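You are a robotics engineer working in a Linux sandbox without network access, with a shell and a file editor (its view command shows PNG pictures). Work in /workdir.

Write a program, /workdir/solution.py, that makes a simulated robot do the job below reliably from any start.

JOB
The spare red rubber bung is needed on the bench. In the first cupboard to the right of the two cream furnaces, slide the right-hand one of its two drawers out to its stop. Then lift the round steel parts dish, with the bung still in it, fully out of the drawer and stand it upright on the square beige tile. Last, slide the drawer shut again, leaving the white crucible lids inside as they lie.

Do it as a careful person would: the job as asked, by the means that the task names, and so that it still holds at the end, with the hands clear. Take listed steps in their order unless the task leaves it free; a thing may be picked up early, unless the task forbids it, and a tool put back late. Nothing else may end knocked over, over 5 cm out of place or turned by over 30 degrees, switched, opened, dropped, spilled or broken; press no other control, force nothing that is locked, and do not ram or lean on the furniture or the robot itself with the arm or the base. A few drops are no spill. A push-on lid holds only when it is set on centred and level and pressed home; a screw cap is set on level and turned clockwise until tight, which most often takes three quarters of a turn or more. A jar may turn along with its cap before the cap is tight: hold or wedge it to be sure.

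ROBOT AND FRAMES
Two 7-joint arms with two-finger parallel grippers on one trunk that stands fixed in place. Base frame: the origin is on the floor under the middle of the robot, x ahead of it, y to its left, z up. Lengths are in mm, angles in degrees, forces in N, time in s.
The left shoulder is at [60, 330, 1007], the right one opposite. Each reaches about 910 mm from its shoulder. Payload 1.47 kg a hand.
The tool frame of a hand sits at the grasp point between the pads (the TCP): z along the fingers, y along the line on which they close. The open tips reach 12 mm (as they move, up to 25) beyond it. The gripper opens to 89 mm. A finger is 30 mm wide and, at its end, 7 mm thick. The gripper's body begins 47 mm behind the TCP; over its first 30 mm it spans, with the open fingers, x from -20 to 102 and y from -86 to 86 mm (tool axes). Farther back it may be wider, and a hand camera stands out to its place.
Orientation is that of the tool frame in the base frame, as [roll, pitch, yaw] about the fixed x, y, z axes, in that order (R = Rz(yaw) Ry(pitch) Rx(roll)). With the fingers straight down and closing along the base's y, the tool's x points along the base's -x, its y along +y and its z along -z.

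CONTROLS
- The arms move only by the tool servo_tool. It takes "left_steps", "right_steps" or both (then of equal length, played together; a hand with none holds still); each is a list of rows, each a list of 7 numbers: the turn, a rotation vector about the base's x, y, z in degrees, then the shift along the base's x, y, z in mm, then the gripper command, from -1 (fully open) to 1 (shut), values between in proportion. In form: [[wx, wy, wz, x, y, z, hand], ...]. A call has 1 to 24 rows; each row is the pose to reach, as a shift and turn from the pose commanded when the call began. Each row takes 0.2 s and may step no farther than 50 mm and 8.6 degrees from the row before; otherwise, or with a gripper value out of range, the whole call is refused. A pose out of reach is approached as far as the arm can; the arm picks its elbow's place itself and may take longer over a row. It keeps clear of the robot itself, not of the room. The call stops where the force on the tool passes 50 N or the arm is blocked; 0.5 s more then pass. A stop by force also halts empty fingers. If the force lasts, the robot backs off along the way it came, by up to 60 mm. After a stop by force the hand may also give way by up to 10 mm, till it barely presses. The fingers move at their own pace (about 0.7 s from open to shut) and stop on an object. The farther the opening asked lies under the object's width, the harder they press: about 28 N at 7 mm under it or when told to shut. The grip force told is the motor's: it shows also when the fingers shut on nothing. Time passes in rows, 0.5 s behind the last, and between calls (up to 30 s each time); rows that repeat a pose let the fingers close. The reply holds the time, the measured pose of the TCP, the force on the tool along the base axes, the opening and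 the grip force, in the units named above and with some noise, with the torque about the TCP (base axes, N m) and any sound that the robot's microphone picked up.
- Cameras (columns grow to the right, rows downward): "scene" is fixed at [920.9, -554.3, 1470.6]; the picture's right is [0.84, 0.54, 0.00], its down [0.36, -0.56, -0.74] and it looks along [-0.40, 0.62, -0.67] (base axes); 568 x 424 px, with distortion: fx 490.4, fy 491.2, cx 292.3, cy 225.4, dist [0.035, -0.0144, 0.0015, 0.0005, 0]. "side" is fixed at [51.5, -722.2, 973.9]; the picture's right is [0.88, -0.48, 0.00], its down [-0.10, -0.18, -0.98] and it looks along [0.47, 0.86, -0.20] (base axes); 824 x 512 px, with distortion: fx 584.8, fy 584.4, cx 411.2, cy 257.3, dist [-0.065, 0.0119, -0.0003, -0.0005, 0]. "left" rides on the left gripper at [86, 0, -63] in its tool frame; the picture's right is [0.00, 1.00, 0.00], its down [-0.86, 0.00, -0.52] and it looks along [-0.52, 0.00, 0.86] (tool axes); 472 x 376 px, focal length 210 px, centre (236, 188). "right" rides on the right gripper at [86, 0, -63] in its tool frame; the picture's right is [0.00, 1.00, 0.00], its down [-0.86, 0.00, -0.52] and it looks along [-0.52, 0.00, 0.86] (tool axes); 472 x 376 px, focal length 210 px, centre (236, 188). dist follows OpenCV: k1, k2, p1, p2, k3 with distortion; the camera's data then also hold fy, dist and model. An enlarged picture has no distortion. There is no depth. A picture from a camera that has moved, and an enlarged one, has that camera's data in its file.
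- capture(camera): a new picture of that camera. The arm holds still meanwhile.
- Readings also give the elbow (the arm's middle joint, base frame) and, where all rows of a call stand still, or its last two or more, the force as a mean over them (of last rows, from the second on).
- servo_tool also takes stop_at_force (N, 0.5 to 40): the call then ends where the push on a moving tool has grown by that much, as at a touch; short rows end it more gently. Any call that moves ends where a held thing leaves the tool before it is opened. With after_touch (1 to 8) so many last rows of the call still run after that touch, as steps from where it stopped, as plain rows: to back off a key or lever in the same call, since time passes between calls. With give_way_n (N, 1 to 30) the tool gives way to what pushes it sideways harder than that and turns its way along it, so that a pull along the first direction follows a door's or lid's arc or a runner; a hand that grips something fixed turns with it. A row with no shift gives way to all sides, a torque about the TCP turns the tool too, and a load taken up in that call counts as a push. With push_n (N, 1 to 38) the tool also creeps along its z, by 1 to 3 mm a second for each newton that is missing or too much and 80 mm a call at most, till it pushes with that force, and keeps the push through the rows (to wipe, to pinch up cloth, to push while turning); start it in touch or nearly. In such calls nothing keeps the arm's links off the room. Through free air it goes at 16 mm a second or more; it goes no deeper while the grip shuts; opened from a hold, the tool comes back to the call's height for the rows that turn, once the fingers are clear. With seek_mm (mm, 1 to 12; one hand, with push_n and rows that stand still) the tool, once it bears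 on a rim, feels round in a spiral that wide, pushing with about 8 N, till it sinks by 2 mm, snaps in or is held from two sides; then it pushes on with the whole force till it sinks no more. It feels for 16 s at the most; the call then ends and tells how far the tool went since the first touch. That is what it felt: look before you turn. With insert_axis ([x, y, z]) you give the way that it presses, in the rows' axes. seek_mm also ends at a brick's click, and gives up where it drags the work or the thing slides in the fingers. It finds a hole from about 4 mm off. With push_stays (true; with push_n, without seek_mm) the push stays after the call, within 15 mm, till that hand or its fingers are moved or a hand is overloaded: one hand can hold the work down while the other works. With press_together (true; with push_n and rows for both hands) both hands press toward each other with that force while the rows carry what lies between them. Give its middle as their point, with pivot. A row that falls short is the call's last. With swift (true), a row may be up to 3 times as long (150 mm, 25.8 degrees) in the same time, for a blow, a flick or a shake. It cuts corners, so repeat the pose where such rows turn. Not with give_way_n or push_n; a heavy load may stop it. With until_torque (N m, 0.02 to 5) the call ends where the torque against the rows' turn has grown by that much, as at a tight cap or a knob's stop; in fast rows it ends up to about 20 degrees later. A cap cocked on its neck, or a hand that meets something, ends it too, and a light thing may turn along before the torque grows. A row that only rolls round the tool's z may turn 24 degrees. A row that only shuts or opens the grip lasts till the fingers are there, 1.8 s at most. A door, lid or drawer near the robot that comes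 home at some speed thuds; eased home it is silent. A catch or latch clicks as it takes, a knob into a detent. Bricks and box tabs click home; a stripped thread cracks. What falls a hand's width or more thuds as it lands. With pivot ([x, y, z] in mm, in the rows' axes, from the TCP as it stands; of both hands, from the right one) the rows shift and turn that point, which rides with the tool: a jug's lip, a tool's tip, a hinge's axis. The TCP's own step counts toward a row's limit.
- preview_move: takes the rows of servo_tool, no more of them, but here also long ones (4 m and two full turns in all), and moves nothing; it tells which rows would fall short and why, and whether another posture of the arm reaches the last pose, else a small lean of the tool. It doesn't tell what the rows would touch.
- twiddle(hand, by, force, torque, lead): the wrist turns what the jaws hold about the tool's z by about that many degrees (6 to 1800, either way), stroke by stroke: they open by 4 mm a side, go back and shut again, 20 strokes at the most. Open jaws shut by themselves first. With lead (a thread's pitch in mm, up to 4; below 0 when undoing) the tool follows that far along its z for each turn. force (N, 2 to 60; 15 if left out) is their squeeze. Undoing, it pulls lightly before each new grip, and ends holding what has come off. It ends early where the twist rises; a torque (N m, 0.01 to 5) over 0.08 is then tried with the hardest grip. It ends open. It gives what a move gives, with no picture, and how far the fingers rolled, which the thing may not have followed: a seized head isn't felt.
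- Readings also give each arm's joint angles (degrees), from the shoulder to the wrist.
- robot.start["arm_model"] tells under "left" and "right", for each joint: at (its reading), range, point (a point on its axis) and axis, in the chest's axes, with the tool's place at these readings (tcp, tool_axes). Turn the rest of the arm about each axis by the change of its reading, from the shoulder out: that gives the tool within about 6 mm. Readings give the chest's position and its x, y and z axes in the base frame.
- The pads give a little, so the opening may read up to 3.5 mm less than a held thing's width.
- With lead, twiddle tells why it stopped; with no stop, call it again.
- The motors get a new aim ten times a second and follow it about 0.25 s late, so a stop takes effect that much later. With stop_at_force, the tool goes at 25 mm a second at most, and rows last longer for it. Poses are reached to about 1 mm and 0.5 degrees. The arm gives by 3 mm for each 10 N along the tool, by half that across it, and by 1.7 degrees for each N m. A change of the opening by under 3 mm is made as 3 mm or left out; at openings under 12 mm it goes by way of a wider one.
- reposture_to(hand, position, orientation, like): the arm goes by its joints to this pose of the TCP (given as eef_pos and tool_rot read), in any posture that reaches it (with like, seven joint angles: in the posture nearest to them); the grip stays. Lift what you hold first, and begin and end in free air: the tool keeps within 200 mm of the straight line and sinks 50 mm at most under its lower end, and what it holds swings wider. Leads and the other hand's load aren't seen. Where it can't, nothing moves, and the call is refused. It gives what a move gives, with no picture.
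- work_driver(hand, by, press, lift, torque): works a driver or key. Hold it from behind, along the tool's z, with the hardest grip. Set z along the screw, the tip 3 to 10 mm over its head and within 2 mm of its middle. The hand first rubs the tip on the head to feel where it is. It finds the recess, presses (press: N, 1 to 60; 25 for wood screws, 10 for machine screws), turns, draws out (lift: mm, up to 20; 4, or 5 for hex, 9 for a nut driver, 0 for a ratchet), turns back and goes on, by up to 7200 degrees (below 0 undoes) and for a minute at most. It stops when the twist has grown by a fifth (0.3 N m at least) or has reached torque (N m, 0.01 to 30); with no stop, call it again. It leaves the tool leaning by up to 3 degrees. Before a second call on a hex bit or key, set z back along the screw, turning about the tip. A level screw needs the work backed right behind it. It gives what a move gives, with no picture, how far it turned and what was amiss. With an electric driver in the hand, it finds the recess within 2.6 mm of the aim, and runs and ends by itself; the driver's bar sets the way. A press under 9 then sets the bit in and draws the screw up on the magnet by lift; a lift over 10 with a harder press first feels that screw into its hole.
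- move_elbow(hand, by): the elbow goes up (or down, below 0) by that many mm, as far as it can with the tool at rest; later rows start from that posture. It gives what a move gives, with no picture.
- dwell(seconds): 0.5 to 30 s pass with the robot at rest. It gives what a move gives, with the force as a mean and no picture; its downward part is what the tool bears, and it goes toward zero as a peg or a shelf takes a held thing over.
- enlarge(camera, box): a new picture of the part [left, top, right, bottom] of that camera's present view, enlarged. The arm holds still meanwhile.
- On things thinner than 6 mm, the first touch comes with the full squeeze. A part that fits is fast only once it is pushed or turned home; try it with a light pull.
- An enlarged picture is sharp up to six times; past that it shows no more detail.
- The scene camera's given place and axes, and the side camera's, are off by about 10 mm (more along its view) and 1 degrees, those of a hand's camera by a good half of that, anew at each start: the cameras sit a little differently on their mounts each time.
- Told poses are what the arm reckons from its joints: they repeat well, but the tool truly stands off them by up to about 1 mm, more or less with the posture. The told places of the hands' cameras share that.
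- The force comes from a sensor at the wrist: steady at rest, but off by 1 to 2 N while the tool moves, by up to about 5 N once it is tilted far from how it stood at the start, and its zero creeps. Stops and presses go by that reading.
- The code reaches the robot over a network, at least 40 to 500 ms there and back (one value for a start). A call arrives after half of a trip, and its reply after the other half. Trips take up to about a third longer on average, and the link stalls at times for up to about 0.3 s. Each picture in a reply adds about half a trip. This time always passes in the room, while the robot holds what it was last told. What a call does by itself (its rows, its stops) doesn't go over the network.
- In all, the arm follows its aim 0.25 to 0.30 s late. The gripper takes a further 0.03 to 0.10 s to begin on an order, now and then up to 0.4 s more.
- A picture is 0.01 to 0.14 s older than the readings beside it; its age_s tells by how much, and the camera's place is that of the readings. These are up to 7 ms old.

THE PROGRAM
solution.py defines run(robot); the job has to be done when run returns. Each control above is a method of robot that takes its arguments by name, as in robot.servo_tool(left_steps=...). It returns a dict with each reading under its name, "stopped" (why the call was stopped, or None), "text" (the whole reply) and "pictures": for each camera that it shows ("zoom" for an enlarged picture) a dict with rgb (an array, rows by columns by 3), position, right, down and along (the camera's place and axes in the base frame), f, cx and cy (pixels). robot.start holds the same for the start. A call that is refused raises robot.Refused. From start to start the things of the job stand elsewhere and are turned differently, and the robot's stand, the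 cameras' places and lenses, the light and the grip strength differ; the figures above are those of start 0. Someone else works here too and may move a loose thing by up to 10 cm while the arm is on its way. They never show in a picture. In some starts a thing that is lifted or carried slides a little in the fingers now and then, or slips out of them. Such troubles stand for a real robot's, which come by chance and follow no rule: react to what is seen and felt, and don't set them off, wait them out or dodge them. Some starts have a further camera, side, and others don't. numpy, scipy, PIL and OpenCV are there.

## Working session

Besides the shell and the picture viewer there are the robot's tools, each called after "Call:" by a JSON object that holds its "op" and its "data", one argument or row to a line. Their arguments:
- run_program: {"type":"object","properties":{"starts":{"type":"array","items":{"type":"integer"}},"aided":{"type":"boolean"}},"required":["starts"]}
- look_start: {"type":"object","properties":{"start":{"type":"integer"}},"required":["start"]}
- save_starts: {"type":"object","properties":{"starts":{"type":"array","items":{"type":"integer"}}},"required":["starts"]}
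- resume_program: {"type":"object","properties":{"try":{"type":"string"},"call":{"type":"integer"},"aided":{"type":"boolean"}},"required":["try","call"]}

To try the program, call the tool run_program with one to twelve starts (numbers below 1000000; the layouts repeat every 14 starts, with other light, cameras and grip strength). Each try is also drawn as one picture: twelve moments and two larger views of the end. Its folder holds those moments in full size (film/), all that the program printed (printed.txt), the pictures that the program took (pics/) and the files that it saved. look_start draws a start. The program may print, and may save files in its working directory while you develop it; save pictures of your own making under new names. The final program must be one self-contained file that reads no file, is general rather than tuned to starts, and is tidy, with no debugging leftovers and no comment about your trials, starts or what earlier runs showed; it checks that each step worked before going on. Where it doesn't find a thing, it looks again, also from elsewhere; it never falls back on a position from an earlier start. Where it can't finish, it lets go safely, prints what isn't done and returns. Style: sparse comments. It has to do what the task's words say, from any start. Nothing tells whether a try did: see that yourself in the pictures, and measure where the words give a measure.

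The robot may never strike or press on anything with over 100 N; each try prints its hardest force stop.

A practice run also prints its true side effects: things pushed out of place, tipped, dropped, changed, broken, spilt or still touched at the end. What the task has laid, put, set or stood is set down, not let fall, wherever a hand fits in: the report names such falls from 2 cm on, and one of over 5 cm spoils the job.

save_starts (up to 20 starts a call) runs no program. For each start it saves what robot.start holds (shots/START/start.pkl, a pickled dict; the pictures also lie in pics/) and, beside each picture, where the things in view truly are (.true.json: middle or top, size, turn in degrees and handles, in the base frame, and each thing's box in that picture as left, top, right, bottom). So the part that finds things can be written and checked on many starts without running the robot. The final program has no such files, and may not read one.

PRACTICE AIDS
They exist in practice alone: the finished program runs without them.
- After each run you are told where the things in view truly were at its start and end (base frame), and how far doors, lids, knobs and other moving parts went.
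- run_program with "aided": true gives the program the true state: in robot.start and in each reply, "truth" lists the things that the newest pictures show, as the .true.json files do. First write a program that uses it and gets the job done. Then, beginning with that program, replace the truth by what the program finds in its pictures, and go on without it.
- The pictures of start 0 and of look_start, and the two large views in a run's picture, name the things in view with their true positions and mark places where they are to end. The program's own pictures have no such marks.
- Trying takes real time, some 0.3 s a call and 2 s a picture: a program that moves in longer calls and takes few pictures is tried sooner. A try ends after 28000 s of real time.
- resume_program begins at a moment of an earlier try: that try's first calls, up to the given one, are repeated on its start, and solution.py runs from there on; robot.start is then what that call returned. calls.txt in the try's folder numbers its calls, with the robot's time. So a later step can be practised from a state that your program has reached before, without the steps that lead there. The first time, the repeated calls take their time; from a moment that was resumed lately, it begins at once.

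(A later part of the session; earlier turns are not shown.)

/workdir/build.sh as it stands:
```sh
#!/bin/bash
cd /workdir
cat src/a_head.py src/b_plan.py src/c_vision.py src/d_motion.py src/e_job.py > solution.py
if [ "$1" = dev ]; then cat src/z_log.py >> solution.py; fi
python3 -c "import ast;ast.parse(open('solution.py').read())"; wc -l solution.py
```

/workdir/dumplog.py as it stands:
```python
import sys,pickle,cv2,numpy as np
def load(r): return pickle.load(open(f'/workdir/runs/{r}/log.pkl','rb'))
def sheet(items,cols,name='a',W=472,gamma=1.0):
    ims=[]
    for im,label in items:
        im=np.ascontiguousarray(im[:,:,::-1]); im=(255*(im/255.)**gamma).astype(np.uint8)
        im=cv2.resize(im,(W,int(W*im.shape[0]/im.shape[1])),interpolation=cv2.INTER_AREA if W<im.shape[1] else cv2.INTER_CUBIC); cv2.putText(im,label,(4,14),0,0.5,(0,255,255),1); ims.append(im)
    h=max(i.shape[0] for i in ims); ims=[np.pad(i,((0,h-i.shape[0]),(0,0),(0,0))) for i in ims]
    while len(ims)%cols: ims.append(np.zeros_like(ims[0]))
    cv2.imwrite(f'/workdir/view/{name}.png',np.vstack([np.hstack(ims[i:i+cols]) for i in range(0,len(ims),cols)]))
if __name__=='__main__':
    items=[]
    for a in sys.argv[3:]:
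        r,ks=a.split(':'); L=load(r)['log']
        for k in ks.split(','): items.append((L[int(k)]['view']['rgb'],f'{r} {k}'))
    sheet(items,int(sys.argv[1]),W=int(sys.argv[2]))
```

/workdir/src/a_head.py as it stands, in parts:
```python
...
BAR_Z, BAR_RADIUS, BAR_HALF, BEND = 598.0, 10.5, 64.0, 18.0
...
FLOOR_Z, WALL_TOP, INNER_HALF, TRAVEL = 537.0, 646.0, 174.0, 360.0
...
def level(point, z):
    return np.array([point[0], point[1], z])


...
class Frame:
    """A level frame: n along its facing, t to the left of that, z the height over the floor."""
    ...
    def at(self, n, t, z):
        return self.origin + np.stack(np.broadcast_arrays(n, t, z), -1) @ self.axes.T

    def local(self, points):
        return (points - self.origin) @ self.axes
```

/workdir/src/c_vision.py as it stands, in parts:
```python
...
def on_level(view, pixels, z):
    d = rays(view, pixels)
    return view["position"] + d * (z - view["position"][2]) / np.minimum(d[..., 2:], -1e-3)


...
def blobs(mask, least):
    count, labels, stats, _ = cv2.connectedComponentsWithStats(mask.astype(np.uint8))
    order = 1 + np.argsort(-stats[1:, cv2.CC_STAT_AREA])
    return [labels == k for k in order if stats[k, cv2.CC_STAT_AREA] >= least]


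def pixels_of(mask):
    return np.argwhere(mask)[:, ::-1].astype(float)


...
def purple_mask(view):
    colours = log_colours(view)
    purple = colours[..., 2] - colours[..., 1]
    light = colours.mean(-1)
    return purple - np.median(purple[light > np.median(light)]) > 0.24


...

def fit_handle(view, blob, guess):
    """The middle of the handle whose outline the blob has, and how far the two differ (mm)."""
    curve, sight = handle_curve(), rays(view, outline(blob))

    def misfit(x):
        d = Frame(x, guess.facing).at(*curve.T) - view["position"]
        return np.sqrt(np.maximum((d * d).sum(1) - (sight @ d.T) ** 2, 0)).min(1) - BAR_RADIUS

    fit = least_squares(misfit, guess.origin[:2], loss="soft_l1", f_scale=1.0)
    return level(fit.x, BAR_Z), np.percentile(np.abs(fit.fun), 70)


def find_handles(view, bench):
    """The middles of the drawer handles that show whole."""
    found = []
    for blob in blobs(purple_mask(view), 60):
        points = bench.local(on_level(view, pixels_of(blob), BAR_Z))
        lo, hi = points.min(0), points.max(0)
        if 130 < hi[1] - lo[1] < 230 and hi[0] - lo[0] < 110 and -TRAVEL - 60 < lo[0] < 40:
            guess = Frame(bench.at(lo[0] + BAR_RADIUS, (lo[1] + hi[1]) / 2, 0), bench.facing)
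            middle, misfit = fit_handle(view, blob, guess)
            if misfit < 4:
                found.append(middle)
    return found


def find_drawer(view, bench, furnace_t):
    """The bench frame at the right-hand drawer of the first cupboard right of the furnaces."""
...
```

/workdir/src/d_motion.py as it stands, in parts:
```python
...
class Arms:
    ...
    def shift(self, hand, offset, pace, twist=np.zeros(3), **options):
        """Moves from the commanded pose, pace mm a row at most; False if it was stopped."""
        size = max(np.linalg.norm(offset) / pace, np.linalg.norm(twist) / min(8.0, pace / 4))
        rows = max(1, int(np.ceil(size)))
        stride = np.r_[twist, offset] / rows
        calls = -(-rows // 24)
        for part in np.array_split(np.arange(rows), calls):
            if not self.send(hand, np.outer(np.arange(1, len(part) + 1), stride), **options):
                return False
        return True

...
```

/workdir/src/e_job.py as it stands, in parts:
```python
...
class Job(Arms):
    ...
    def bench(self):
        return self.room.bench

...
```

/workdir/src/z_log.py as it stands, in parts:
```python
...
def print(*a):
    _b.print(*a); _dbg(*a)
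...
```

View /workdir/view/a.png

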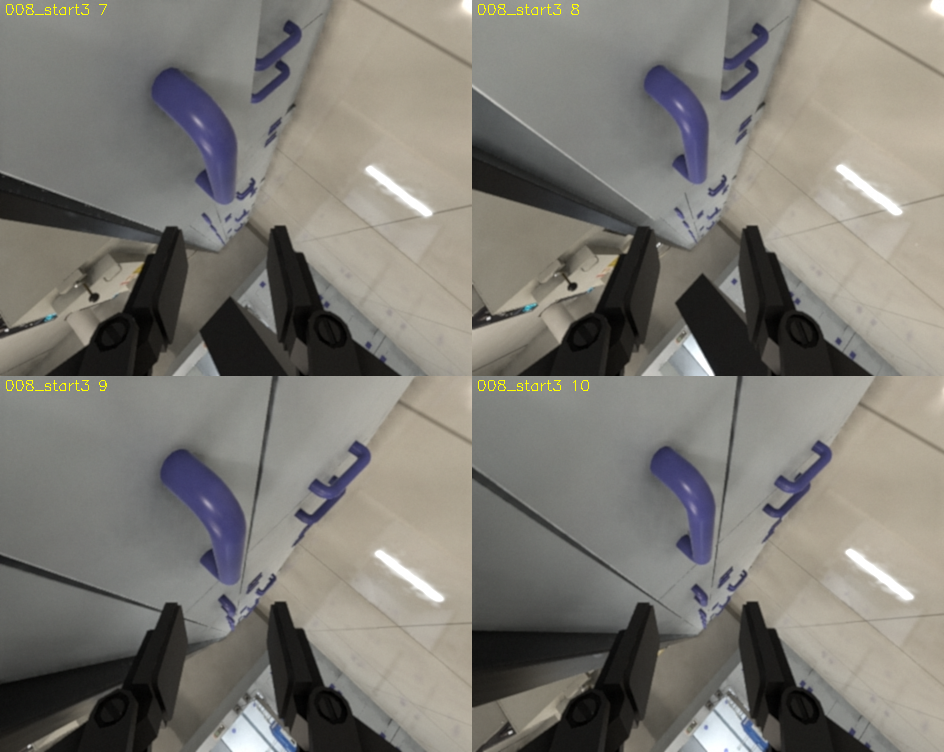

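```bash
cd /workdir && python3 - <<'E'
from dev import *
import glob
for r in ['008_start3','008_start0','008_start6','008_start12']:
  L=load(r)['log']
  for k,e in enumerate(L):
    if e['who'][0]!='views_of_handle': continue
    v=e['v']; bench=Frame(*e['bench'])
    for blob in blobs(purple_mask(v),60)[:1]:
        p=bench.local(on_level(v,pixels_of(blob),BAR_Z)); lo,hi=p.min(0),p.max(0)
        guess = Frame(bench.at(lo[0] + BAR_RADIUS, (lo[1] + hi[1]) / 2, 0), bench.facing)
        m,mis=fit_handle(v,blob,guess)
        m2,mis2=fit_handle(v,blob,Frame(bench.at(-e['out'],0,0),bench.facing))
        print(r,k,blob.sum(),'cam',bench.local(v['position'])+[e['out'],0,-BAR_Z],hi-lo,m,'%.2f'%mis,m2,'%.2f'%mis2)
E
```

```text
008_start3 2 5586 cam [-110.7   28.3  117.8] [ 64.5 151.6   0. ] [471.3 492.9 598. ] 0.55 [471.3 492.9 598. ] 0.55
008_start3 7 5495 cam [ -43.8 -154.1   36.5] [ 86.7 233.3   0. ] [374.5 334.2 598. ] 7.77 [361.9 383.5 598. ] 0.96
008_start3 8 3668 cam [ -65.5 -179.8   58.7] [ 76.  201.9   0. ] [362.8 383.7 598. ] 0.90 [362.8 383.7 598. ] 0.90
008_start3 9 5474 cam [ -45.1 -153.8   37.5] [ 81.7 231.2   0. ] [472.1 493.4 598. ] 0.88 [472.1 493.4 598. ] 0.88
008_start3 10 3659 cam [ -66.5 -179.    59.2] [ 73.4 199.3   0. ] [472.5 494.4 598. ] 0.83 [472.5 494.4 598. ] 0.83
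008_start0 2 4593 cam [-109.1   88.1  111.7] [ 65.2 156.    0. ] [650.1  33.6 598. ] 0.63 [650.1  33.6 598. ] 0.63
008_start0 7 4684 cam [-111.9  -87.9  108.8] [ 67.1 157.5   0. ] [539.3 -77.3 598. ] 0.53 [539.3 -77.3 598. ] 0.53
008_start0 8 4657 cam [-112.3  -88.3  110.6] [ 65.9 157.1   0. ] [649.6  32.9 598. ] 0.53 [649.6  32.9 598. ] 0.53
008_start6 2 4814 cam [-44.7 156.1  45.5] [ 69.3 208.2   0. ] [ 493.5 -471.9  598. ] 1.04 [ 493.5 -471.9  598. ] 1.04
008_start6 7 5000 cam [-118.6   36.3  116.4] [ 65.2 152.8   0. ] [ 382.8 -362.   598. ] 0.39 [ 382.8 -362.   598. ] 0.39
008_start6 8 4586 cam [-125.3   35.   117.1] [ 64.3 151.2   0. ] [ 493.1 -472.2  598. ] 0.83 [ 493.1 -472.2  598. ] 0.83
008_start12 2 5017 cam [ -79.4 -125.2   78.4] [ 69.9 176.5   0. ] [583.6  65.9 598. ] 0.72 [583.6  65.9 598. ] 0.72
008_start12 7 5664 cam [ -79.7 -125.1   77.5] [ 73.1 177.6   0. ] [429.1  65.8 598. ] 0.83 [429.1  65.8 598. ] 0.83
008_start12 8 5638 cam [ -79.4 -125.7   77.7] [ 69.6 175.7   0. ] [583.3  65.8 598. ] 0.65 [583.3  65.8 598. ] 0.65
```

```bash
cd /workdir && python3 - <<'E'
import re
p='src/c_vision.py'; s=open(p).read()
old=s[s.index("        if 130 < hi[1] - lo[1] < 230"):s.index("    return found\n\n\ndef find_drawer")]
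new='''        if 130 < hi[1] - lo[1] < 280 and hi[0] - lo[0] < 120 and -TRAVEL - 60 < lo[0] < 40:
            guesses = bench.at(lo[0] + BAR_RADIUS, (lo[1] + hi[1]) / 2 + np.array([-40, 0, 40]), 0)
            misfit, middle = min((fit_handle(view, blob, g, bench.facing) for g in guesses), key=lambda f: f[0])
            if misfit < 3:
                found.append(middle)
'''
s=s.replace(old,new)
s=s.replace('''def fit_handle(view, blob, guess):
    """The middle of the handle whose outline the blob has, and how far the two differ (mm)."""''','''def fit_handle(view, blob, guess, facing):
    """How far the blob's outline differs from a handle's (mm), and the middle of that handle."""''')
s=s.replace("d = Frame(x, guess.facing).at(*curve.T)","d = Frame(x, facing).at(*curve.T)")
s=s.replace('''    fit = least_squares(misfit, guess.origin[:2], loss="soft_l1", f_scale=1.0)
    return level(fit.x, BAR_Z), np.percentile(np.abs(fit.fun), 70)''','''    fit = least_squares(misfit, guess[:2], loss="soft_l1", f_scale=1.0)
    return np.percentile(np.abs(fit.fun), 70), level(fit.x, BAR_Z)''')
open(p,'w').write(s)
p='src/d_motion.py'; s=open(p).read()
s=s.replace('''        rows = max(1, int(np.ceil(size)))
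''','''        rows = max(1, int(np.ceil(size)))
        if "stop_at_force" in options:  # a second call would take the touch for its zero
            rows = min(rows, 24)
''')
open(p,'w').write(s)
E
python3 - <<'E'
from dev import *
import glob,time
for r in ['008_start3','008_start0','008_start6','008_start12']:
  L=load(r)['log']
  for k,e in enumerate(L):
    v=e['v']; bench=Frame(*e['bench']); t0=time.time()
    hs=find_handles(v,bench)
    print(r,k,e['who'][0],[bench.local(h)[:2] for h in hs],'%.2f'%(time.time()-t0))
E
./build.sh dev
```

```text
008_start3 0 view_from [array([ 16.1, 393.3])] 0.13
008_start3 1 view_from [array([8.9, 1.5]), array([ 10.7, 394.5])] 0.04
008_start3 2 views_of_handle [array([3.9, 7.8])] 0.03
008_start3 3 view_from [array([  6.1, 400. ])] 0.06
008_start3 4 take_dish [] 0.01
008_start3 5 aim_at_tile [] 0.00
008_start3 6 view_from [] 0.00
008_start3 7 views_of_handle [array([-154.7,    0.9])] 0.04
008_start3 8 views_of_handle [array([-153.9,    0.4])] 0.03
008_start3 9 views_of_handle [array([ 1. , -0.2])] 0.04
008_start3 10 views_of_handle [array([2. , 0.2]), array([ 14.6, 403.8])] 0.06
008_start0 0 view_from [array([  0. , -33.9])] 0.03
008_start0 1 view_from [array([ -1.1, -34.8]), array([   5.5, -429.2])] 0.05
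008_start0 2 views_of_handle [array([2.5, 1.7])] 0.03
008_start0 3 view_from [] 0.03
008_start0 4 take_dish [] 0.01
008_start0 5 aim_at_tile [] 0.00
008_start0 6 view_from [] 0.01
008_start0 7 views_of_handle [array([-156.7,   -1.1])] 0.03
008_start0 8 views_of_handle [array([-0.8, -0.1]), array([ -8.8, 400.3])] 0.06
008_start6 0 view_from [array([ -1.5, 430. ]), array([-10.7, 937.8]), array([ -18. , 1346.5]), array([ -26.7, 1875.2])] 0.15
008_start6 1 view_from [array([ -0.7, 427.6]), array([ 7.6, 29.4]), array([  18.7, -469.4])] 0.10
008_start6 2 views_of_handle [array([-6.4, -2.1])] 0.04
008_start6 3 view_from [] 0.00
008_start6 4 take_dish [] 0.00
008_start6 5 aim_at_tile [] 0.00
008_start6 6 view_from [] 0.00
008_start6 7 views_of_handle [array([-156. ,   -1.1])] 0.03
008_start6 8 views_of_handle [array([-0.1, -0.5])] 0.03
008_start12 0 view_from [array([ 10.1, 451.3]), array([ 19.3, 946.9]), array([  26. , 1337.4])] 0.13
008_start12 1 view_from [array([ 1.2, 53.4]), array([  6.6, 448.3])] 0.05
008_start12 2 views_of_handle [array([3.9, 7.4])] 0.03
008_start12 3 view_from [array([  1.2, 402.5])] 0.03
008_start12 4 take_dish [] 0.01
008_start12 5 aim_at_tile [] 0.00
008_start12 6 view_from [] 0.01
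008_start12 7 views_of_handle [array([-154.5,   -0.1])] 0.10
008_start12 8 views_of_handle [array([-0.3, -0.1])] 0.03
1066 solution.py
```

Call:
{"op": "run_program", "data": {
  "starts": [98,99,100,102,103,105,106,107,108,109,111,104]
}}

```text
start 98: the program ran to its end; ended at 143 s after 65 calls; force stops 0; side effects: none; picture: runs/009_start98/film.png
truly, at the start (base frame, mm): right furnace right drawer middle [785.0, 169.0, 576.0], slid to 0.0 (shut 0.0, open 360.0); cooling tile middle [810.0, 414.0, 794.0], turned 13.0 degrees; right furnace latch middle [236.0, 545.0, 1066.0], turned to -0.0 degrees (shut 0.0, open 120.0)
truly, at the end (base frame, mm): right furnace right drawer middle [785.0, 169.0, 576.0], slid to 0.2 (shut 0.0, open 360.0); steel weighing dish middle [813.0, 420.0, 817.0], turned 125.0 degrees; cooling tile middle [810.0, 414.0, 794.0], turned 13.0 degrees; right furnace cupboard right door middle [675.0, 68.0, 298.0], turned to 0.0 degrees (shut 0.0, open 105.0)
truly, parts that move: right furnace right drawer slides from 0 (shut) to 360 (open) mm: 0 at the start, 0 to 360 on the way, 0.2 at the end; right furnace latch turns from 0 (shut) to 120 (open) degrees: -0 at the start, -0 to -0 on the way, -0 at the end; right furnace cupboard right door turns from 0 (shut) to 105 (open) degrees: 0 at the start, 0 to 0 on the way, 0 at the end; right furnace left drawer slides from 0 (shut) to 360 (open) mm: 0 at the start, 0 to 0 on the way, 0 at the end
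The dish stands on the tile with the bung in it, and the drawer is shut.

start 99: the program ran to its end; ended at 118 s after 56 calls; force stops 0; side effects: none; picture: runs/009_start99/film.png
truly, at the start (base frame, mm): right furnace right drawer middle [785.0, 169.0, 576.0], slid to 0.0 (shut 0.0, open 360.0); cooling tile middle [937.0, 295.0, 794.0], turned 14.0 degrees
truly, at the end (base frame, mm): right furnace right drawer middle [531.0, -85.0, 576.0], slid to 360.0 (shut 0.0, open 360.0); steel weighing dish middle [937.0, 293.0, 817.0], turned 129.0 degrees; cooling tile middle [937.0, 295.0, 794.0], turned 14.0 degrees; crucible lid middle [576.0, 52.0, 543.0], turned -32.0 degrees; crucible lid middle [632.0, -6.0, 543.0], turned -47.0 degrees; crucible lid middle [644.0, 119.0, 543.0], turned 45.0 degrees; rubber bung middle [941.0, 293.0, 817.0], turned 120.0 degrees
truly, parts that move: right furnace right drawer slides from 0 (shut) to 360 (open) mm: 0 at the start, 0 to 360 on the way, 360 at the end; right furnace cupboard right door turns from 0 (shut) to 105 (open) degrees: 0 at the start, 0 to 0 on the way, 0 at the end; right furnace left drawer slides from 0 (shut) to 360 (open) mm: 0 at the start, 0 to 0 on the way, 0 at the end
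Not done: standing the dish on the tile, shutting the drawer (the dish wasn't found upright with the bung in it).

start 100: the program ran to its end; ended at 139 s after 66 calls; force stops 0; side effects: none; picture: runs/009_start100/film.png
truly, at the start (base frame, mm): right furnace right drawer middle [785.0, 169.0, 576.0], slid to 0.0 (shut 0.0, open 360.0); cooling tile middle [866.0, 369.0, 794.0], turned 114.0 degrees; right furnace latch middle [236.0, 545.0, 1066.0], turned to -0.0 degrees (shut 0.0, open 120.0)
truly, at the end (base frame, mm): right furnace right drawer middle [785.0, 169.0, 576.0], slid to 0.3 (shut 0.0, open 360.0); steel weighing dish middle [870.0, 375.0, 817.0], turned 124.0 degrees; cooling tile middle [866.0, 369.0, 794.0], turned 114.0 degrees; right furnace cupboard right door middle [675.0, 68.0, 298.0], turned to 0.0 degrees (shut 0.0, open 105.0)
truly, parts that move: right furnace right drawer slides from 0 (shut) to 360 (open) mm: 0 at the start, 0 to 360 on the way, 0.3 at the end; right furnace latch turns from 0 (shut) to 120 (open) degrees: -0 at the start, -0 to -0 on the way, -0 at the end; right furnace cupboard right door turns from 0 (shut) to 105 (open) degrees: 0 at the start, 0 to 0 on the way, 0 at the end; right furnace left drawer slides from 0 (shut) to 360 (open) mm: 0 at the start, 0 to 0 on the way, 0 at the end
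The dish stands on the tile with the bung in it, and the drawer is shut.

start 102: the program ran to its end; ended at 145 s after 68 calls; force stops 0; side effects: none; picture: runs/009_start102/film.png
truly, at the start (base frame, mm): right furnace right drawer middle [785.0, 169.0, 576.0], slid to 0.0 (shut 0.0, open 360.0); cooling tile middle [919.0, 337.0, 794.0], turned 40.0 degrees; right furnace latch middle [236.0, 545.0, 1066.0], turned to -0.0 degrees (shut 0.0, open 120.0); spare thermocouple middle [616.0, 622.0, 792.0], turned 35.0 degrees
truly, at the end (base frame, mm): right furnace right drawer middle [785.0, 169.0, 576.0], slid to 0.0 (shut 0.0, open 360.0); steel weighing dish middle [902.0, 344.0, 817.0], turned 121.0 degrees; cooling tile middle [919.0, 337.0, 794.0], turned 40.0 degrees; right furnace cupboard right door middle [675.0, 68.0, 298.0], turned to 0.0 degrees (shut 0.0, open 105.0)
truly, parts that move: right furnace right drawer slides from 0 (shut) to 360 (open) mm: 0 at the start, 0 to 360 on the way, 0 at the end; right furnace latch turns from 0 (shut) to 120 (open) degrees: -0 at the start, -0 to -0 on the way, -0 at the end; right furnace cupboard right door turns from 0 (shut) to 105 (open) degrees: 0 at the start, 0 to 0 on the way, 0 at the end; right furnace left drawer slides from 0 (shut) to 360 (open) mm: 0 at the start, 0 to 0 on the way, 0 at the end
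The dish stands on the tile with the bung in it, and the drawer is shut.

start 103: the program ran to its end; ended at 129 s after 67 calls; force stops 0; side effects: none; picture: runs/009_start103/film.png
truly, at the start (base frame, mm): right furnace right drawer middle [825.0, 64.0, 576.0], slid to 0.0 (shut 0.0, open 360.0); cooling tile middle [743.0, 56.0, 794.0], turned 162.0 degrees
truly, at the end (base frame, mm): right furnace right drawer middle [825.0, 64.0, 576.0], slid to 0.0 (shut 0.0, open 360.0); steel weighing dish middle [743.0, 59.0, 817.0], turned 69.0 degrees; cooling tile middle [743.0, 56.0, 794.0], turned 162.0 degrees; rubber bung middle [742.0, 58.0, 817.0], turned 69.0 degrees; right furnace cupboard right door middle [676.0, 71.0, 298.0], turned to 0.0 degrees (shut 0.0, open 105.0)
truly, parts that move: right furnace right drawer slides from 0 (shut) to 360 (open) mm: 0 at the start, 0 to 360 on the way, 0 at the end; right furnace cupboard right door turns from 0 (shut) to 105 (open) degrees: 0 at the start, 0 to 0 on the way, 0 at the end; right furnace left drawer slides from 0 (shut) to 360 (open) mm: 0 at the start, 0 to 0 on the way, 0 at the end
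The dish stands on the tile with the bung in it, and the drawer is shut.

start 105: the program ran to its end; ended at 154 s after 69 calls; force stops 0; side effects: none; picture: runs/009_start105/film.png
truly, at the start (base frame, mm): right furnace right drawer middle [785.0, 169.0, 576.0], slid to 0.0 (shut 0.0, open 360.0); cooling tile middle [885.0, 369.0, 794.0], turned 72.0 degrees; right furnace latch middle [236.0, 545.0, 1066.0], turned to -0.0 degrees (shut 0.0, open 120.0); spare thermocouple middle [616.0, 622.0, 792.0], turned 35.0 degrees
truly, at the end (base frame, mm): right furnace right drawer middle [785.0, 169.0, 576.0], slid to 0.5 (shut 0.0, open 360.0); steel weighing dish middle [887.0, 373.0, 817.0], turned 123.0 degrees; cooling tile middle [885.0, 369.0, 794.0], turned 72.0 degrees; right furnace cupboard right door middle [675.0, 68.0, 298.0], turned to 0.0 degrees (shut 0.0, open 105.0)
truly, parts that move: right furnace right drawer slides from 0 (shut) to 360 (open) mm: 0 at the start, 0 to 360 on the way, 0.5 at the end; right furnace latch turns from 0 (shut) to 120 (open) degrees: -0 at the start, -0 to -0 on the way, -0 at the end; right furnace cupboard right door turns from 0 (shut) to 105 (open) degrees: 0 at the start, 0 to 0 on the way, 0 at the end; right furnace left drawer slides from 0 (shut) to 360 (open) mm: 0 at the start, 0 to 0 on the way, 0 at the end
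The dish stands on the tile with the bung in it, and the drawer is shut.

start 106: the program ran to its end; ended at 136 s after 68 calls; force stops 0; side effects: none; picture: runs/009_start106/film.png
truly, at the start (base frame, mm): right furnace right drawer middle [785.0, 169.0, 576.0], slid to 0.0 (shut 0.0, open 360.0); cooling tile middle [875.0, 286.0, 794.0], turned -101.0 degrees; right furnace latch middle [236.0, 545.0, 1066.0], turned to -0.0 degrees (shut 0.0, open 120.0)
truly, at the end (base frame, mm): right furnace right drawer middle [785.0, 169.0, 576.0], slid to 0.5 (shut 0.0, open 360.0); steel weighing dish middle [877.0, 294.0, 817.0], turned 117.0 degrees; cooling tile middle [875.0, 286.0, 794.0], turned -101.0 degrees; right furnace cupboard right door middle [675.0, 68.0, 298.0], turned to 0.0 degrees (shut 0.0, open 105.0); rubber bung middle [881.0, 294.0, 817.0], turned 118.0 degrees
truly, parts that move: right furnace right drawer slides from 0 (shut) to 360 (open) mm: 0 at the start, 0 to 360 on the way, 0.5 at the end; right furnace latch turns from 0 (shut) to 120 (open) degrees: -0 at the start, -0 to -0 on the way, -0 at the end; right furnace cupboard right door turns from 0 (shut) to 105 (open) degrees: 0 at the start, 0 to 0 on the way, 0 at the end; right furnace left drawer slides from 0 (shut) to 360 (open) mm: 0 at the start, 0 to 0 on the way, 0 at the end
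The dish stands on the tile with the bung in it, and the drawer is shut.

start 107: the program ran to its end; ended at 127 s after 65 calls; force stops 0; side effects: none; picture: runs/009_start107/film.png
truly, at the start (base frame, mm): right furnace right drawer middle [785.0, 169.0, 576.0], slid to 0.0 (shut 0.0, open 360.0); cooling tile middle [775.0, 334.0, 794.0], turned 58.0 degrees; right furnace latch middle [236.0, 545.0, 1066.0], turned to -0.0 degrees (shut 0.0, open 120.0)
truly, at the end (base frame, mm): right furnace right drawer middle [785.0, 169.0, 576.0], slid to 0.3 (shut 0.0, open 360.0); steel weighing dish middle [777.0, 334.0, 817.0], turned 115.0 degrees; cooling tile middle [775.0, 334.0, 794.0], turned 58.0 degrees; right furnace cupboard right door middle [675.0, 68.0, 298.0], turned to 0.0 degrees (shut 0.0, open 105.0); rubber bung middle [777.0, 333.0, 817.0], turned 115.0 degrees
truly, parts that move: right furnace right drawer slides from 0 (shut) to 360 (open) mm: 0 at the start, 0 to 360 on the way, 0.3 at the end; right furnace latch turns from 0 (shut) to 120 (open) degrees: -0 at the start, -0 to -0 on the way, -0 at the end; right furnace cupboard right door turns from 0 (shut) to 105 (open) degrees: 0 at the start, 0 to 0 on the way, 0 at the end; right furnace left drawer slides from 0 (shut) to 360 (open) mm: 0 at the start, 0 to 0 on the way, 0 at the end
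The dish stands on the tile with the bung in it, and the drawer is shut.

start 108: the program ran to its end; ended at 159 s after 68 calls; force stops 0; side effects: none; picture: runs/009_start108/film.png
truly, at the start (base frame, mm): right furnace right drawer middle [715.0, 240.0, 576.0], slid to 0.0 (shut 0.0, open 360.0); cooling tile middle [701.0, 450.0, 794.0], turned -170.0 degrees; spare thermocouple middle [545.0, 693.0, 792.0], turned 35.0 degrees
truly, at the end (base frame, mm): right furnace right drawer middle [714.0, 240.0, 576.0], slid to 0.2 (shut 0.0, open 360.0); steel weighing dish middle [699.0, 449.0, 817.0], turned 139.0 degrees; cooling tile middle [701.0, 450.0, 794.0], turned -170.0 degrees; right furnace cupboard right door middle [605.0, 139.0, 298.0], turned to 0.0 degrees (shut 0.0, open 105.0)
truly, parts that move: right furnace right drawer slides from 0 (shut) to 360 (open) mm: 0 at the start, 0 to 360 on the way, 0.2 at the end; right furnace cupboard right door turns from 0 (shut) to 105 (open) degrees: 0 at the start, 0 to 0 on the way, 0 at the end; right furnace left drawer slides from 0 (shut) to 360 (open) mm: 0 at the start, 0 to 0 on the way, 0 at the end
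The dish stands on the tile with the bung in it, and the drawer is shut.

start 109: the program ran to its end; ended at 153 s after 65 calls; force stops 0; side effects: none; picture: runs/009_start109/film.png
truly, at the start (base frame, mm): right furnace right drawer middle [825.0, 14.0, 576.0], slid to 0.0 (shut 0.0, open 360.0); cooling tile middle [890.0, 148.0, 794.0], turned -25.0 degrees
truly, at the end (base frame, mm): right furnace right drawer middle [825.0, 14.0, 576.0], slid to -0.0 (shut 0.0, open 360.0); steel weighing dish middle [893.0, 150.0, 817.0], turned 102.0 degrees; cooling tile middle [890.0, 148.0, 794.0], turned -25.0 degrees; right furnace cupboard right door middle [676.0, 21.0, 298.0], turned to 0.0 degrees (shut 0.0, open 105.0); rubber bung middle [893.0, 149.0, 817.0], turned 103.0 degrees
truly, parts that move: right furnace right drawer slides from 0 (shut) to 360 (open) mm: 0 at the start, 0 to 360 on the way, -0 at the end; right furnace cupboard right door turns from 0 (shut) to 105 (open) degrees: 0 at the start, 0 to 0 on the way, 0 at the end; right furnace left drawer slides from 0 (shut) to 360 (open) mm: 0 at the start, 0 to 0 on the way, 0 at the end
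The dish stands on the tile with the bung in it, and the drawer is shut.

start 111: the program ran to its end; ended at 138 s after 67 calls; force stops 0; side effects: none; picture: runs/009_start111/film.png
truly, at the start (base frame, mm): right furnace right drawer middle [875.0, 64.0, 576.0], slid to 0.0 (shut 0.0, open 360.0); cooling tile middle [909.0, 185.0, 794.0], turned 36.0 degrees
truly, at the end (base frame, mm): right furnace right drawer middle [875.0, 64.0, 576.0], slid to 0.3 (shut 0.0, open 360.0); steel weighing dish middle [913.0, 185.0, 817.0], turned 110.0 degrees; cooling tile middle [909.0, 185.0, 794.0], turned 36.0 degrees; rubber bung middle [912.0, 182.0, 817.0], turned 107.0 degrees; right furnace cupboard right door middle [726.0, 71.0, 298.0], turned to 0.0 degrees (shut 0.0, open 105.0)
truly, parts that move: right furnace right drawer slides from 0 (shut) to 360 (open) mm: 0 at the start, 0 to 360 on the way, 0.3 at the end; right furnace cupboard right door turns from 0 (shut) to 105 (open) degrees: 0 at the start, 0 to 0 on the way, 0 at the end; right furnace left drawer slides from 0 (shut) to 360 (open) mm: 0 at the start, 0 to 0 on the way, 0 at the end
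The dish stands on the tile with the bung in it, and the drawer is shut.

start 104: the program ran to its end; ended at 147 s after 76 calls; force stops 0; side effects: none; picture: runs/009_start104/film.png
truly, at the start (base frame, mm): right furnace right drawer middle [629.0, -608.0, 576.0], slid to 0.0 (shut 0.0, open 360.0); cooling tile middle [685.0, -544.0, 794.0], turned -63.0 degrees
truly, at the end (base frame, mm): right furnace right drawer middle [629.0, -608.0, 576.0], slid to -0.0 (shut 0.0, open 360.0); steel weighing dish middle [683.0, -549.0, 817.0], turned 170.0 degrees; cooling tile middle [685.0, -544.0, 794.0], turned -63.0 degrees; rubber bung middle [683.0, -549.0, 817.0], turned 168.0 degrees; right furnace cupboard right door middle [528.0, -498.0, 298.0], turned to 0.0 degrees (shut 0.0, open 105.0); right furnace left drawer middle [908.0, -329.0, 576.0], slid to 0.0 (shut 0.0, open 360.0)
truly, parts that move: right furnace right drawer slides from 0 (shut) to 360 (open) mm: 0 at the start, 0 to 360 on the way, -0 at the end; right furnace cupboard right door turns from 0 (shut) to 105 (open) degrees: 0 at the start, 0 to 0 on the way, 0 at the end; right furnace left drawer slides from 0 (shut) to 360 (open) mm: 0 at the start, 0 to 0 on the way, 0 at the end
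The dish stands on the tile with the bung in it, and the drawer is shut.
```

```bash
cd /workdir && sed -n '/dish_routes/,$p' runs/009_start99/debug.txt | cut -c1-200; echo; echo ===102; sed -n '/dish_routes/,$p' runs/009_start102/debug.txt | cut -c1-200 | head -50
```

```text
  PLAN left dish_routes 324 -> 47 gap 47 margin 43 q [42. 40. -3. 79. 16. 56. 22.] 0
  PLAN left plan 329 -> 61 gap 34 margin 27 q [  6.  70.  -4.  49.  30.  17. -49.] 45
  67.3 l 1  [570.2, -80.9, 859.9] F [0.0, 0.1, 0.3] w 88.8 0.0 q [42 42 -5 74  4 64  7]   
  70.5 l 12  [497.2, -147.2, 860.4] F [0.4, -0.1, 0.1] w 23.6 0.0 q [  -2   42   49  108   29   22 -108]   
  72.9 l 8  [498.1, -146.2, 609.0] F [0.1, 0.1, 0.2] w 23.6 0.2 q [   4   79   44   92   22    8 -125]   
  PIC 4 ['take_dish', 'bring_dish', 'move_dish'] lens [ 8.5  4.8 -7.1] 0.74 
    SEE fit_rim [ 541.3 -166.6  537. ]
  74.3 l 1  [499.2, -145.0, 608.7] F [-0.5, 0.1, -0.3] w 23.6 0.1 q [   4   79   44   92   22    9 -125]   
  76.9 l 9 {'stop': 4} [507.3, -146.8, 576.6] F [-0.3, 0.0, 0.0] w 23.6 0.1 q [   6   84   42   85   23   11 -127]   
  78.1 l 1  [507.2, -147.0, 577.0] F [-0.2, -0.1, 0.6] w 9.6 25.7 q [   6   84   42   85   23   11 -127]   
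  79.6 l 3  [507.6, -147.3, 596.1] F [-0.2, 0.0, -0.6] w 9.2 26.6 q [   6   81   43   88   23   11 -126]   
  82.4 l 10  [506.8, -146.9, 874.0] F [-0.2, 0.3, -0.9] w 9.2 25.6 q [  -2   41   48  105   29   26 -107]   
  87.4 l 20  [915.8, 267.9, 874.4] F [-0.4, -0.4, -0.5] w 9.2 25.9 q [  6  66  -4  51  28  18 -48]   
  PIC 5 ['aim_at_tile', 'bring_dish', 'move_dish'] lens [ 8.5  4.8 -7.1] 0.74 
    SEE find_tile Frame([935.6 291.9] 14.0)
  PLAN left aim_at_tile 8 -> 4 gap 48 margin 28 q [  6.  69.  -3.  50.  28.  16. -49.] 
  89.0 l 1  [913.2, 260.4, 874.1] F [-0.1, -0.3, -0.2] w 9.2 26.1 q [  7  65  -5  51  27  19 -46]   
  93.8 l 24 {'stop': 3} [913.7, 259.8, 840.5] F [-0.6, -0.3, 1.1] w 9.2 26.1 q [  7  69  -3  50  27  16 -48] the force on the tool changed   
  95.0 l 1  [913.9, 259.8, 840.4] F [-0.1, -0.3, 0.1] w 24.0 0.0 q [  7  69  -3  50  27  16 -48]   
  96.8 l 5  [909.4, 252.6, 872.4] F [0.0, -0.1, -0.5] w 24.0 0.0 q [  8  64  -5  53  27  18 -46]   
  98.0 l 2  [909.9, 253.0, 912.8] F [-0.1, -0.4, -0.1] w 24.0 0.1 q [  8  61  -6  53  26  22 -44]   
  PLAN left view_from 108 -> 4 gap 117 margin 31 q [  26.   25.   -7.   88.  -26.   50. -116.] 
  102.3 l 17  [710.8, 162.4, 990.6] F [0.3, 0.4, -0.1] w 88.8 0.1 q [  24   25   -4   88  -27   50 -115]   
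  PIC 6 ['view_from', 'views_down_on', 'search_dish'] lens [ 8.5  4.8 -7.1] 0.74 
    SEE find_tile Frame([936.1 298.2] 14.0)
    SEE fit_rim None
    SEE find_dish None
  PLAN left view_from 108 -> 40 gap 135 margin 60 q [  33.   38.   10.   87.   -8.   55. -104.] 
  105.8 l 10  [526.7, -81.9, 828.3] F [0.1, 0.2, 0.2] w 88.8 0.0 q [  34   38    9   87   -7   56 -104]   
  PIC 7 ['view_from', 'views_down_on', 'search_dish'] lens [ 8.5  4.8 -7.1] 0.74 
    SEE find_dish None
  PLAN left view_from 108 -> 25 gap 162 margin 31 q [  40.   58.   14.   53.  -13.   70. -128.] 
  107.9 l 4  [536.1, -181.0, 828.4] F [0.0, 0.2, -0.1] w 88.8 0.1 q [  40   58   15   53  -13   71 -128]   
  PIC 8 ['view_from', 'views_down_on', 'search_dish'] lens [ 8.5  4.8 -7.1] 0.74 
    SEE find_dish None
  PLAN left view_from 108 -> 36 gap 160 margin 31 q [  30.   21.   19.  116.   -9.   45. -126.] 
  110.4 l 6  [409.8, -53.9, 827.5] F [0.3, 0.3, -0.4] w 88.8 0.0 q [  31   21   17  116   -8   45 -127]   
  PIC 9 ['view_from', 'views_down_on', 'search_dish'] lens [ 8.5  4.8 -7.1] 0.74 
    SEE find_dish None
  PLAN left view_from 108 -> 2 gap 143 margin 48 q [  23.   25.   -3.   87.  -28.   51. -115.] 
  114.3 l 12  [710.5, 161.7, 990.4] F [0.0, -0.1, 0.1] w 88.8 0.1 q [  22   26   -1   87  -29   51 -114]   
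  PIC 10 ['view_from', 'views_down_on', 'search_dish'] lens [ 8.5  4.8 -7.1] 0.74 
    SEE find_tile Frame([936.1 298.2] 14.0)
    SEE fit_rim None
    SEE find_dish None
  PLAN left view_from 108 -> 10 gap 142 margin 61 q [  27.   23.    6.   87.  -18.   64. -110.] 
  117.0 l 5  [606.6, 42.8, 977.5] F [-0.1, -0.2, 0.2] w 88.8 0.0 q [  29   23    4   88  -17   64 -111]   
  PIC 11 ['view_from', 'views_down_on', 'search_dish'] lens [ 8.5  4.8 -7.1] 0.74 
    SEE find_tile Frame([937.5 300.6] 14.0)
    SEE fit_rim None
    SEE find_dish None
Not done: standing the dish on the tile, shutting the drawer (the dish wasn't found upright with the bung in it).

===102
  PLAN left dish_routes 324 -> 44 gap 47 margin 42 q [42. 41. -3. 77. 16. 57. 22.] 0
  PLAN left plan 308 -> 154 gap 47 margin 37 q [ 14.  61. -25.  60.  23.  36.  33.] -25
  65.1 l 1  [568.4, -78.4, 859.9] F [0.0, -0.1, 0.0] w 88.8 0.1 q [42 42 -5 75  4 64  7]   
  67.5 l 4  [565.9, -126.1, 861.0] F [0.1, -0.1, 0.0] w 21.5 0.0 q [ 39  32   3 101  16  20   1]   
  70.0 l 8  [565.0, -126.3, 609.7] F [0.1, -0.1, -0.1] w 21.5 0.0 q [35 67 10 88 17 -2 -8]   
  PIC 4 ['take_dish', 'bring_dish', 'move_dish'] lens [-5.2 -3.5  4.7] 0.77 
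    SEE fit_rim [ 543.2 -167.8  537. ]
  71.2 l 1  [561.8, -124.7, 610.0] F [0.2, -0.1, -0.2] w 21.5 0.2 q [34 67 10 89 17 -2 -8]   
  73.7 l 9 {'stop': 4} [559.3, -130.9, 577.2] F [0.2, -0.2, -0.1] w 21.5 0.0 q [35 73 11 84 17 -4 -8]   
  75.0 l 1  [559.5, -131.3, 578.2] F [0.2, -1.1, 1.9] w 8.5 27.9 q [35 73 11 85 16 -4 -9]   
  76.5 l 3  [558.5, -129.9, 596.4] F [0.2, -0.2, -0.5] w 8.5 28.0 q [35 69 11 88 17 -3 -8]   
  79.2 l 10  [560.2, -131.8, 875.2] F [0.2, 0.0, -0.5] w 8.5 27.8 q [ 41  31   1 101  17  21   0]   
  84.5 l 19  [854.2, 352.6, 876.0] F [0.1, -0.1, -0.6] w 7.5 27.6 q [ 13  57 -25  60  20  39  34]   
  PIC 5 ['aim_at_tile', 'bring_dish', 'move_dish'] lens [-5.2 -3.5  4.7] 0.77 
    SEE find_tile Frame([922.3 342.1] 42.0)
  PLAN left aim_at_tile 8 -> 3 gap 60 margin 27 q [ 10.  66. -24.  50.  20.  40.  35.] 
  86.7 l 1  [869.5, 368.8, 873.5] F [0.2, -0.2, -0.5] w 7.5 27.3 q [  9  64 -24  48  20  45  35]   
  91.1 l 24 {'stop': 3} [869.7, 368.3, 843.2] F [0.2, -0.1, -0.1] w 7.5 28.2 q [  9  66 -24  50  20  41  35] the force on the tool changed   
  92.2 l 1  [869.8, 368.3, 843.2] F [0.4, -0.2, 0.0] w 22.5 0.0 q [  9  66 -24  50  20  41  35]   
  93.9 l 5  [864.6, 374.6, 877.0] F [0.2, -0.4, 0.0] w 22.5 0.1 q [ 10  61 -24  52  20  43  34]   
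  95.0 l 2  [864.4, 374.8, 917.1] F [0.2, -0.2, -0.2] w 22.5 0.0 q [  9  59 -25  48  18  48  35]   
  PLAN left view_from 108 -> 8 gap 84 margin 25 q [  7.  48. -36.  53.  38.  76. 128.] 
  98.5 l 13  [865.2, 374.3, 917.0] F [0.1, 0.0, -0.1] w 22.5 0.1 q [ 14  63 -38  47  33  50 130]   
  100.1 l 4  [768.2, 416.8, 988.7] F [0.3, -0.1, -0.2] w 88.8 0.2 q [  7  47 -34  54  36  75 128]   
  PIC 6 ['view_from', 'views_down_on', 'search_dish'] lens [-5.2 -3.5  4.7] 0.77 
    SEE find_tile Frame([909.8 344.6] 40.0)
    SEE fit_rim [894.5 349.5 800. ]
    SEE find_dish ([894.5 349.5 800. ], [903.5 347.1 800. ])
  PLAN left plan 180 -> 19 gap 48 margin 32 q [34. 46.  2. 85. -2. 49. -8.] 
  104.2 l 13  [768.2, 416.8, 990.3] F [0.2, -0.1, -0.2] w 88.8 0.1 q [  2  44 -22  55  27  72  31]   
  109.2 l 21  [427.9, -185.4, 778.9] F [0.1, -0.4, -0.2] w 48.0 0.1 q [54 44  1 84 -2 52 11]   
  110.5 l 2  [427.9, -185.3, 713.2] F [0.3, -0.3, 0.0] w 48.0 0.1 q [53 51  2 84 -2 44 11]   
  113.0 l 8 {'stop': 6} [428.1, -184.9, 678.6] F [0.1, -0.3, -0.1] w 48.0 0.0 q [53 56  2 83 -2 42 10]   
  114.3 l 1  [426.6, -186.5, 678.4] F [-1.3, -2.5, 0.0] w 16.0 27.7 q [53 56  2 83 -2 42 11]   
  119.2 l 21 {'give': 8} [570.2, -42.5, 678.6] F [-1.1, -3.8, 0.0] w 16.0 28.0 q [34 55  2 83 -2 42 -8]   
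  120.3 l 1  [572.9, -39.9, 678.6] F [0.2, -0.2, 0.2] w 47.5 0.0 q [34 55  2 83 -2 42 -8]   
  121.8 l 4  [572.2, -40.2, 758.1] F [0.2, -0.1, -0.2] w 47.5 0.0 q [34 46  2 85 -2 49 -8]   
  PLAN left plan 120 -> 47 gap 31 margin 40 q [ 55.  71. -21.  74. -37.  45.  32.] 
  123.2 l 2  [572.1, -39.8, 799.9] F [0.2, -0.2, 0.0] w 47.5 0.0 q [34 42  2 85 -2 53 -8]   
  125.9 l 6  [456.8, -156.2, 800.3] F [0.3, -0.3, 0.1] w 41.5 0.0 q [ 74  56 -14  69 -31  75  32]   
  128.4 l 5  [489.5, -124.0, 661.7] F [0.2, -0.1, 0.2] w 41.5 0.0 q [ 69  71 -15  66 -33  64  38]   
  PIC 7 ['views_of_handle', 'first_found', 'locate_handle'] lens [-5.2 -3.5  4.7] 0.77 
    SEE find_handles ([541.2 -76.7 598. ])
  130.0 l 2  [518.7, -99.1, 630.0] F [0.2, 0.0, 0.0] w 41.5 0.0 q [ 66  74 -15  65 -33  59  37]   
  132.7 l 10 {'stop': 6} [540.9, -76.3, 597.7] F [0.2, -0.4, 0.1] w 41.5 0.1 q [ 63  78 -16  63 -34  56  37]   
  133.8 l 1  [541.0, -76.1, 598.0] F [0.1, 1.8, 0.9] w 21.5 28.0 q [ 63  79 -16  63 -34  56  37]   
  137.3 l 14 {'give': 8} [635.9, 19.0, 598.0] F [-5.3, -0.3, 3.2] w 21.5 28.0 q [ 53  78 -20  68 -38  45  32]   
  138.9 l 24 {'stop': 12} [649.7, 32.9, 597.7] F [3.3, 2.3, 0.2] w 21.2 27.7 q [ 51  78 -20  67 -38  44  31] the force on the tool changed  ['heard:thud'] ['heard: thud']
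  141.9 l 21 {'stop': 24} [650.4, 33.5, 597.8] F [-0.7, 0.6, 1.1] w 21.5 28.6 q [ 51  78 -20  67 -38  43  31] the force on the tool changed   
  143.2 l 1  [650.5, 33.5, 597.8] F [0.0, -0.3, 0.1] w 42.0 0.1 q [ 51  78 -20  67 -38  43  31]   
```

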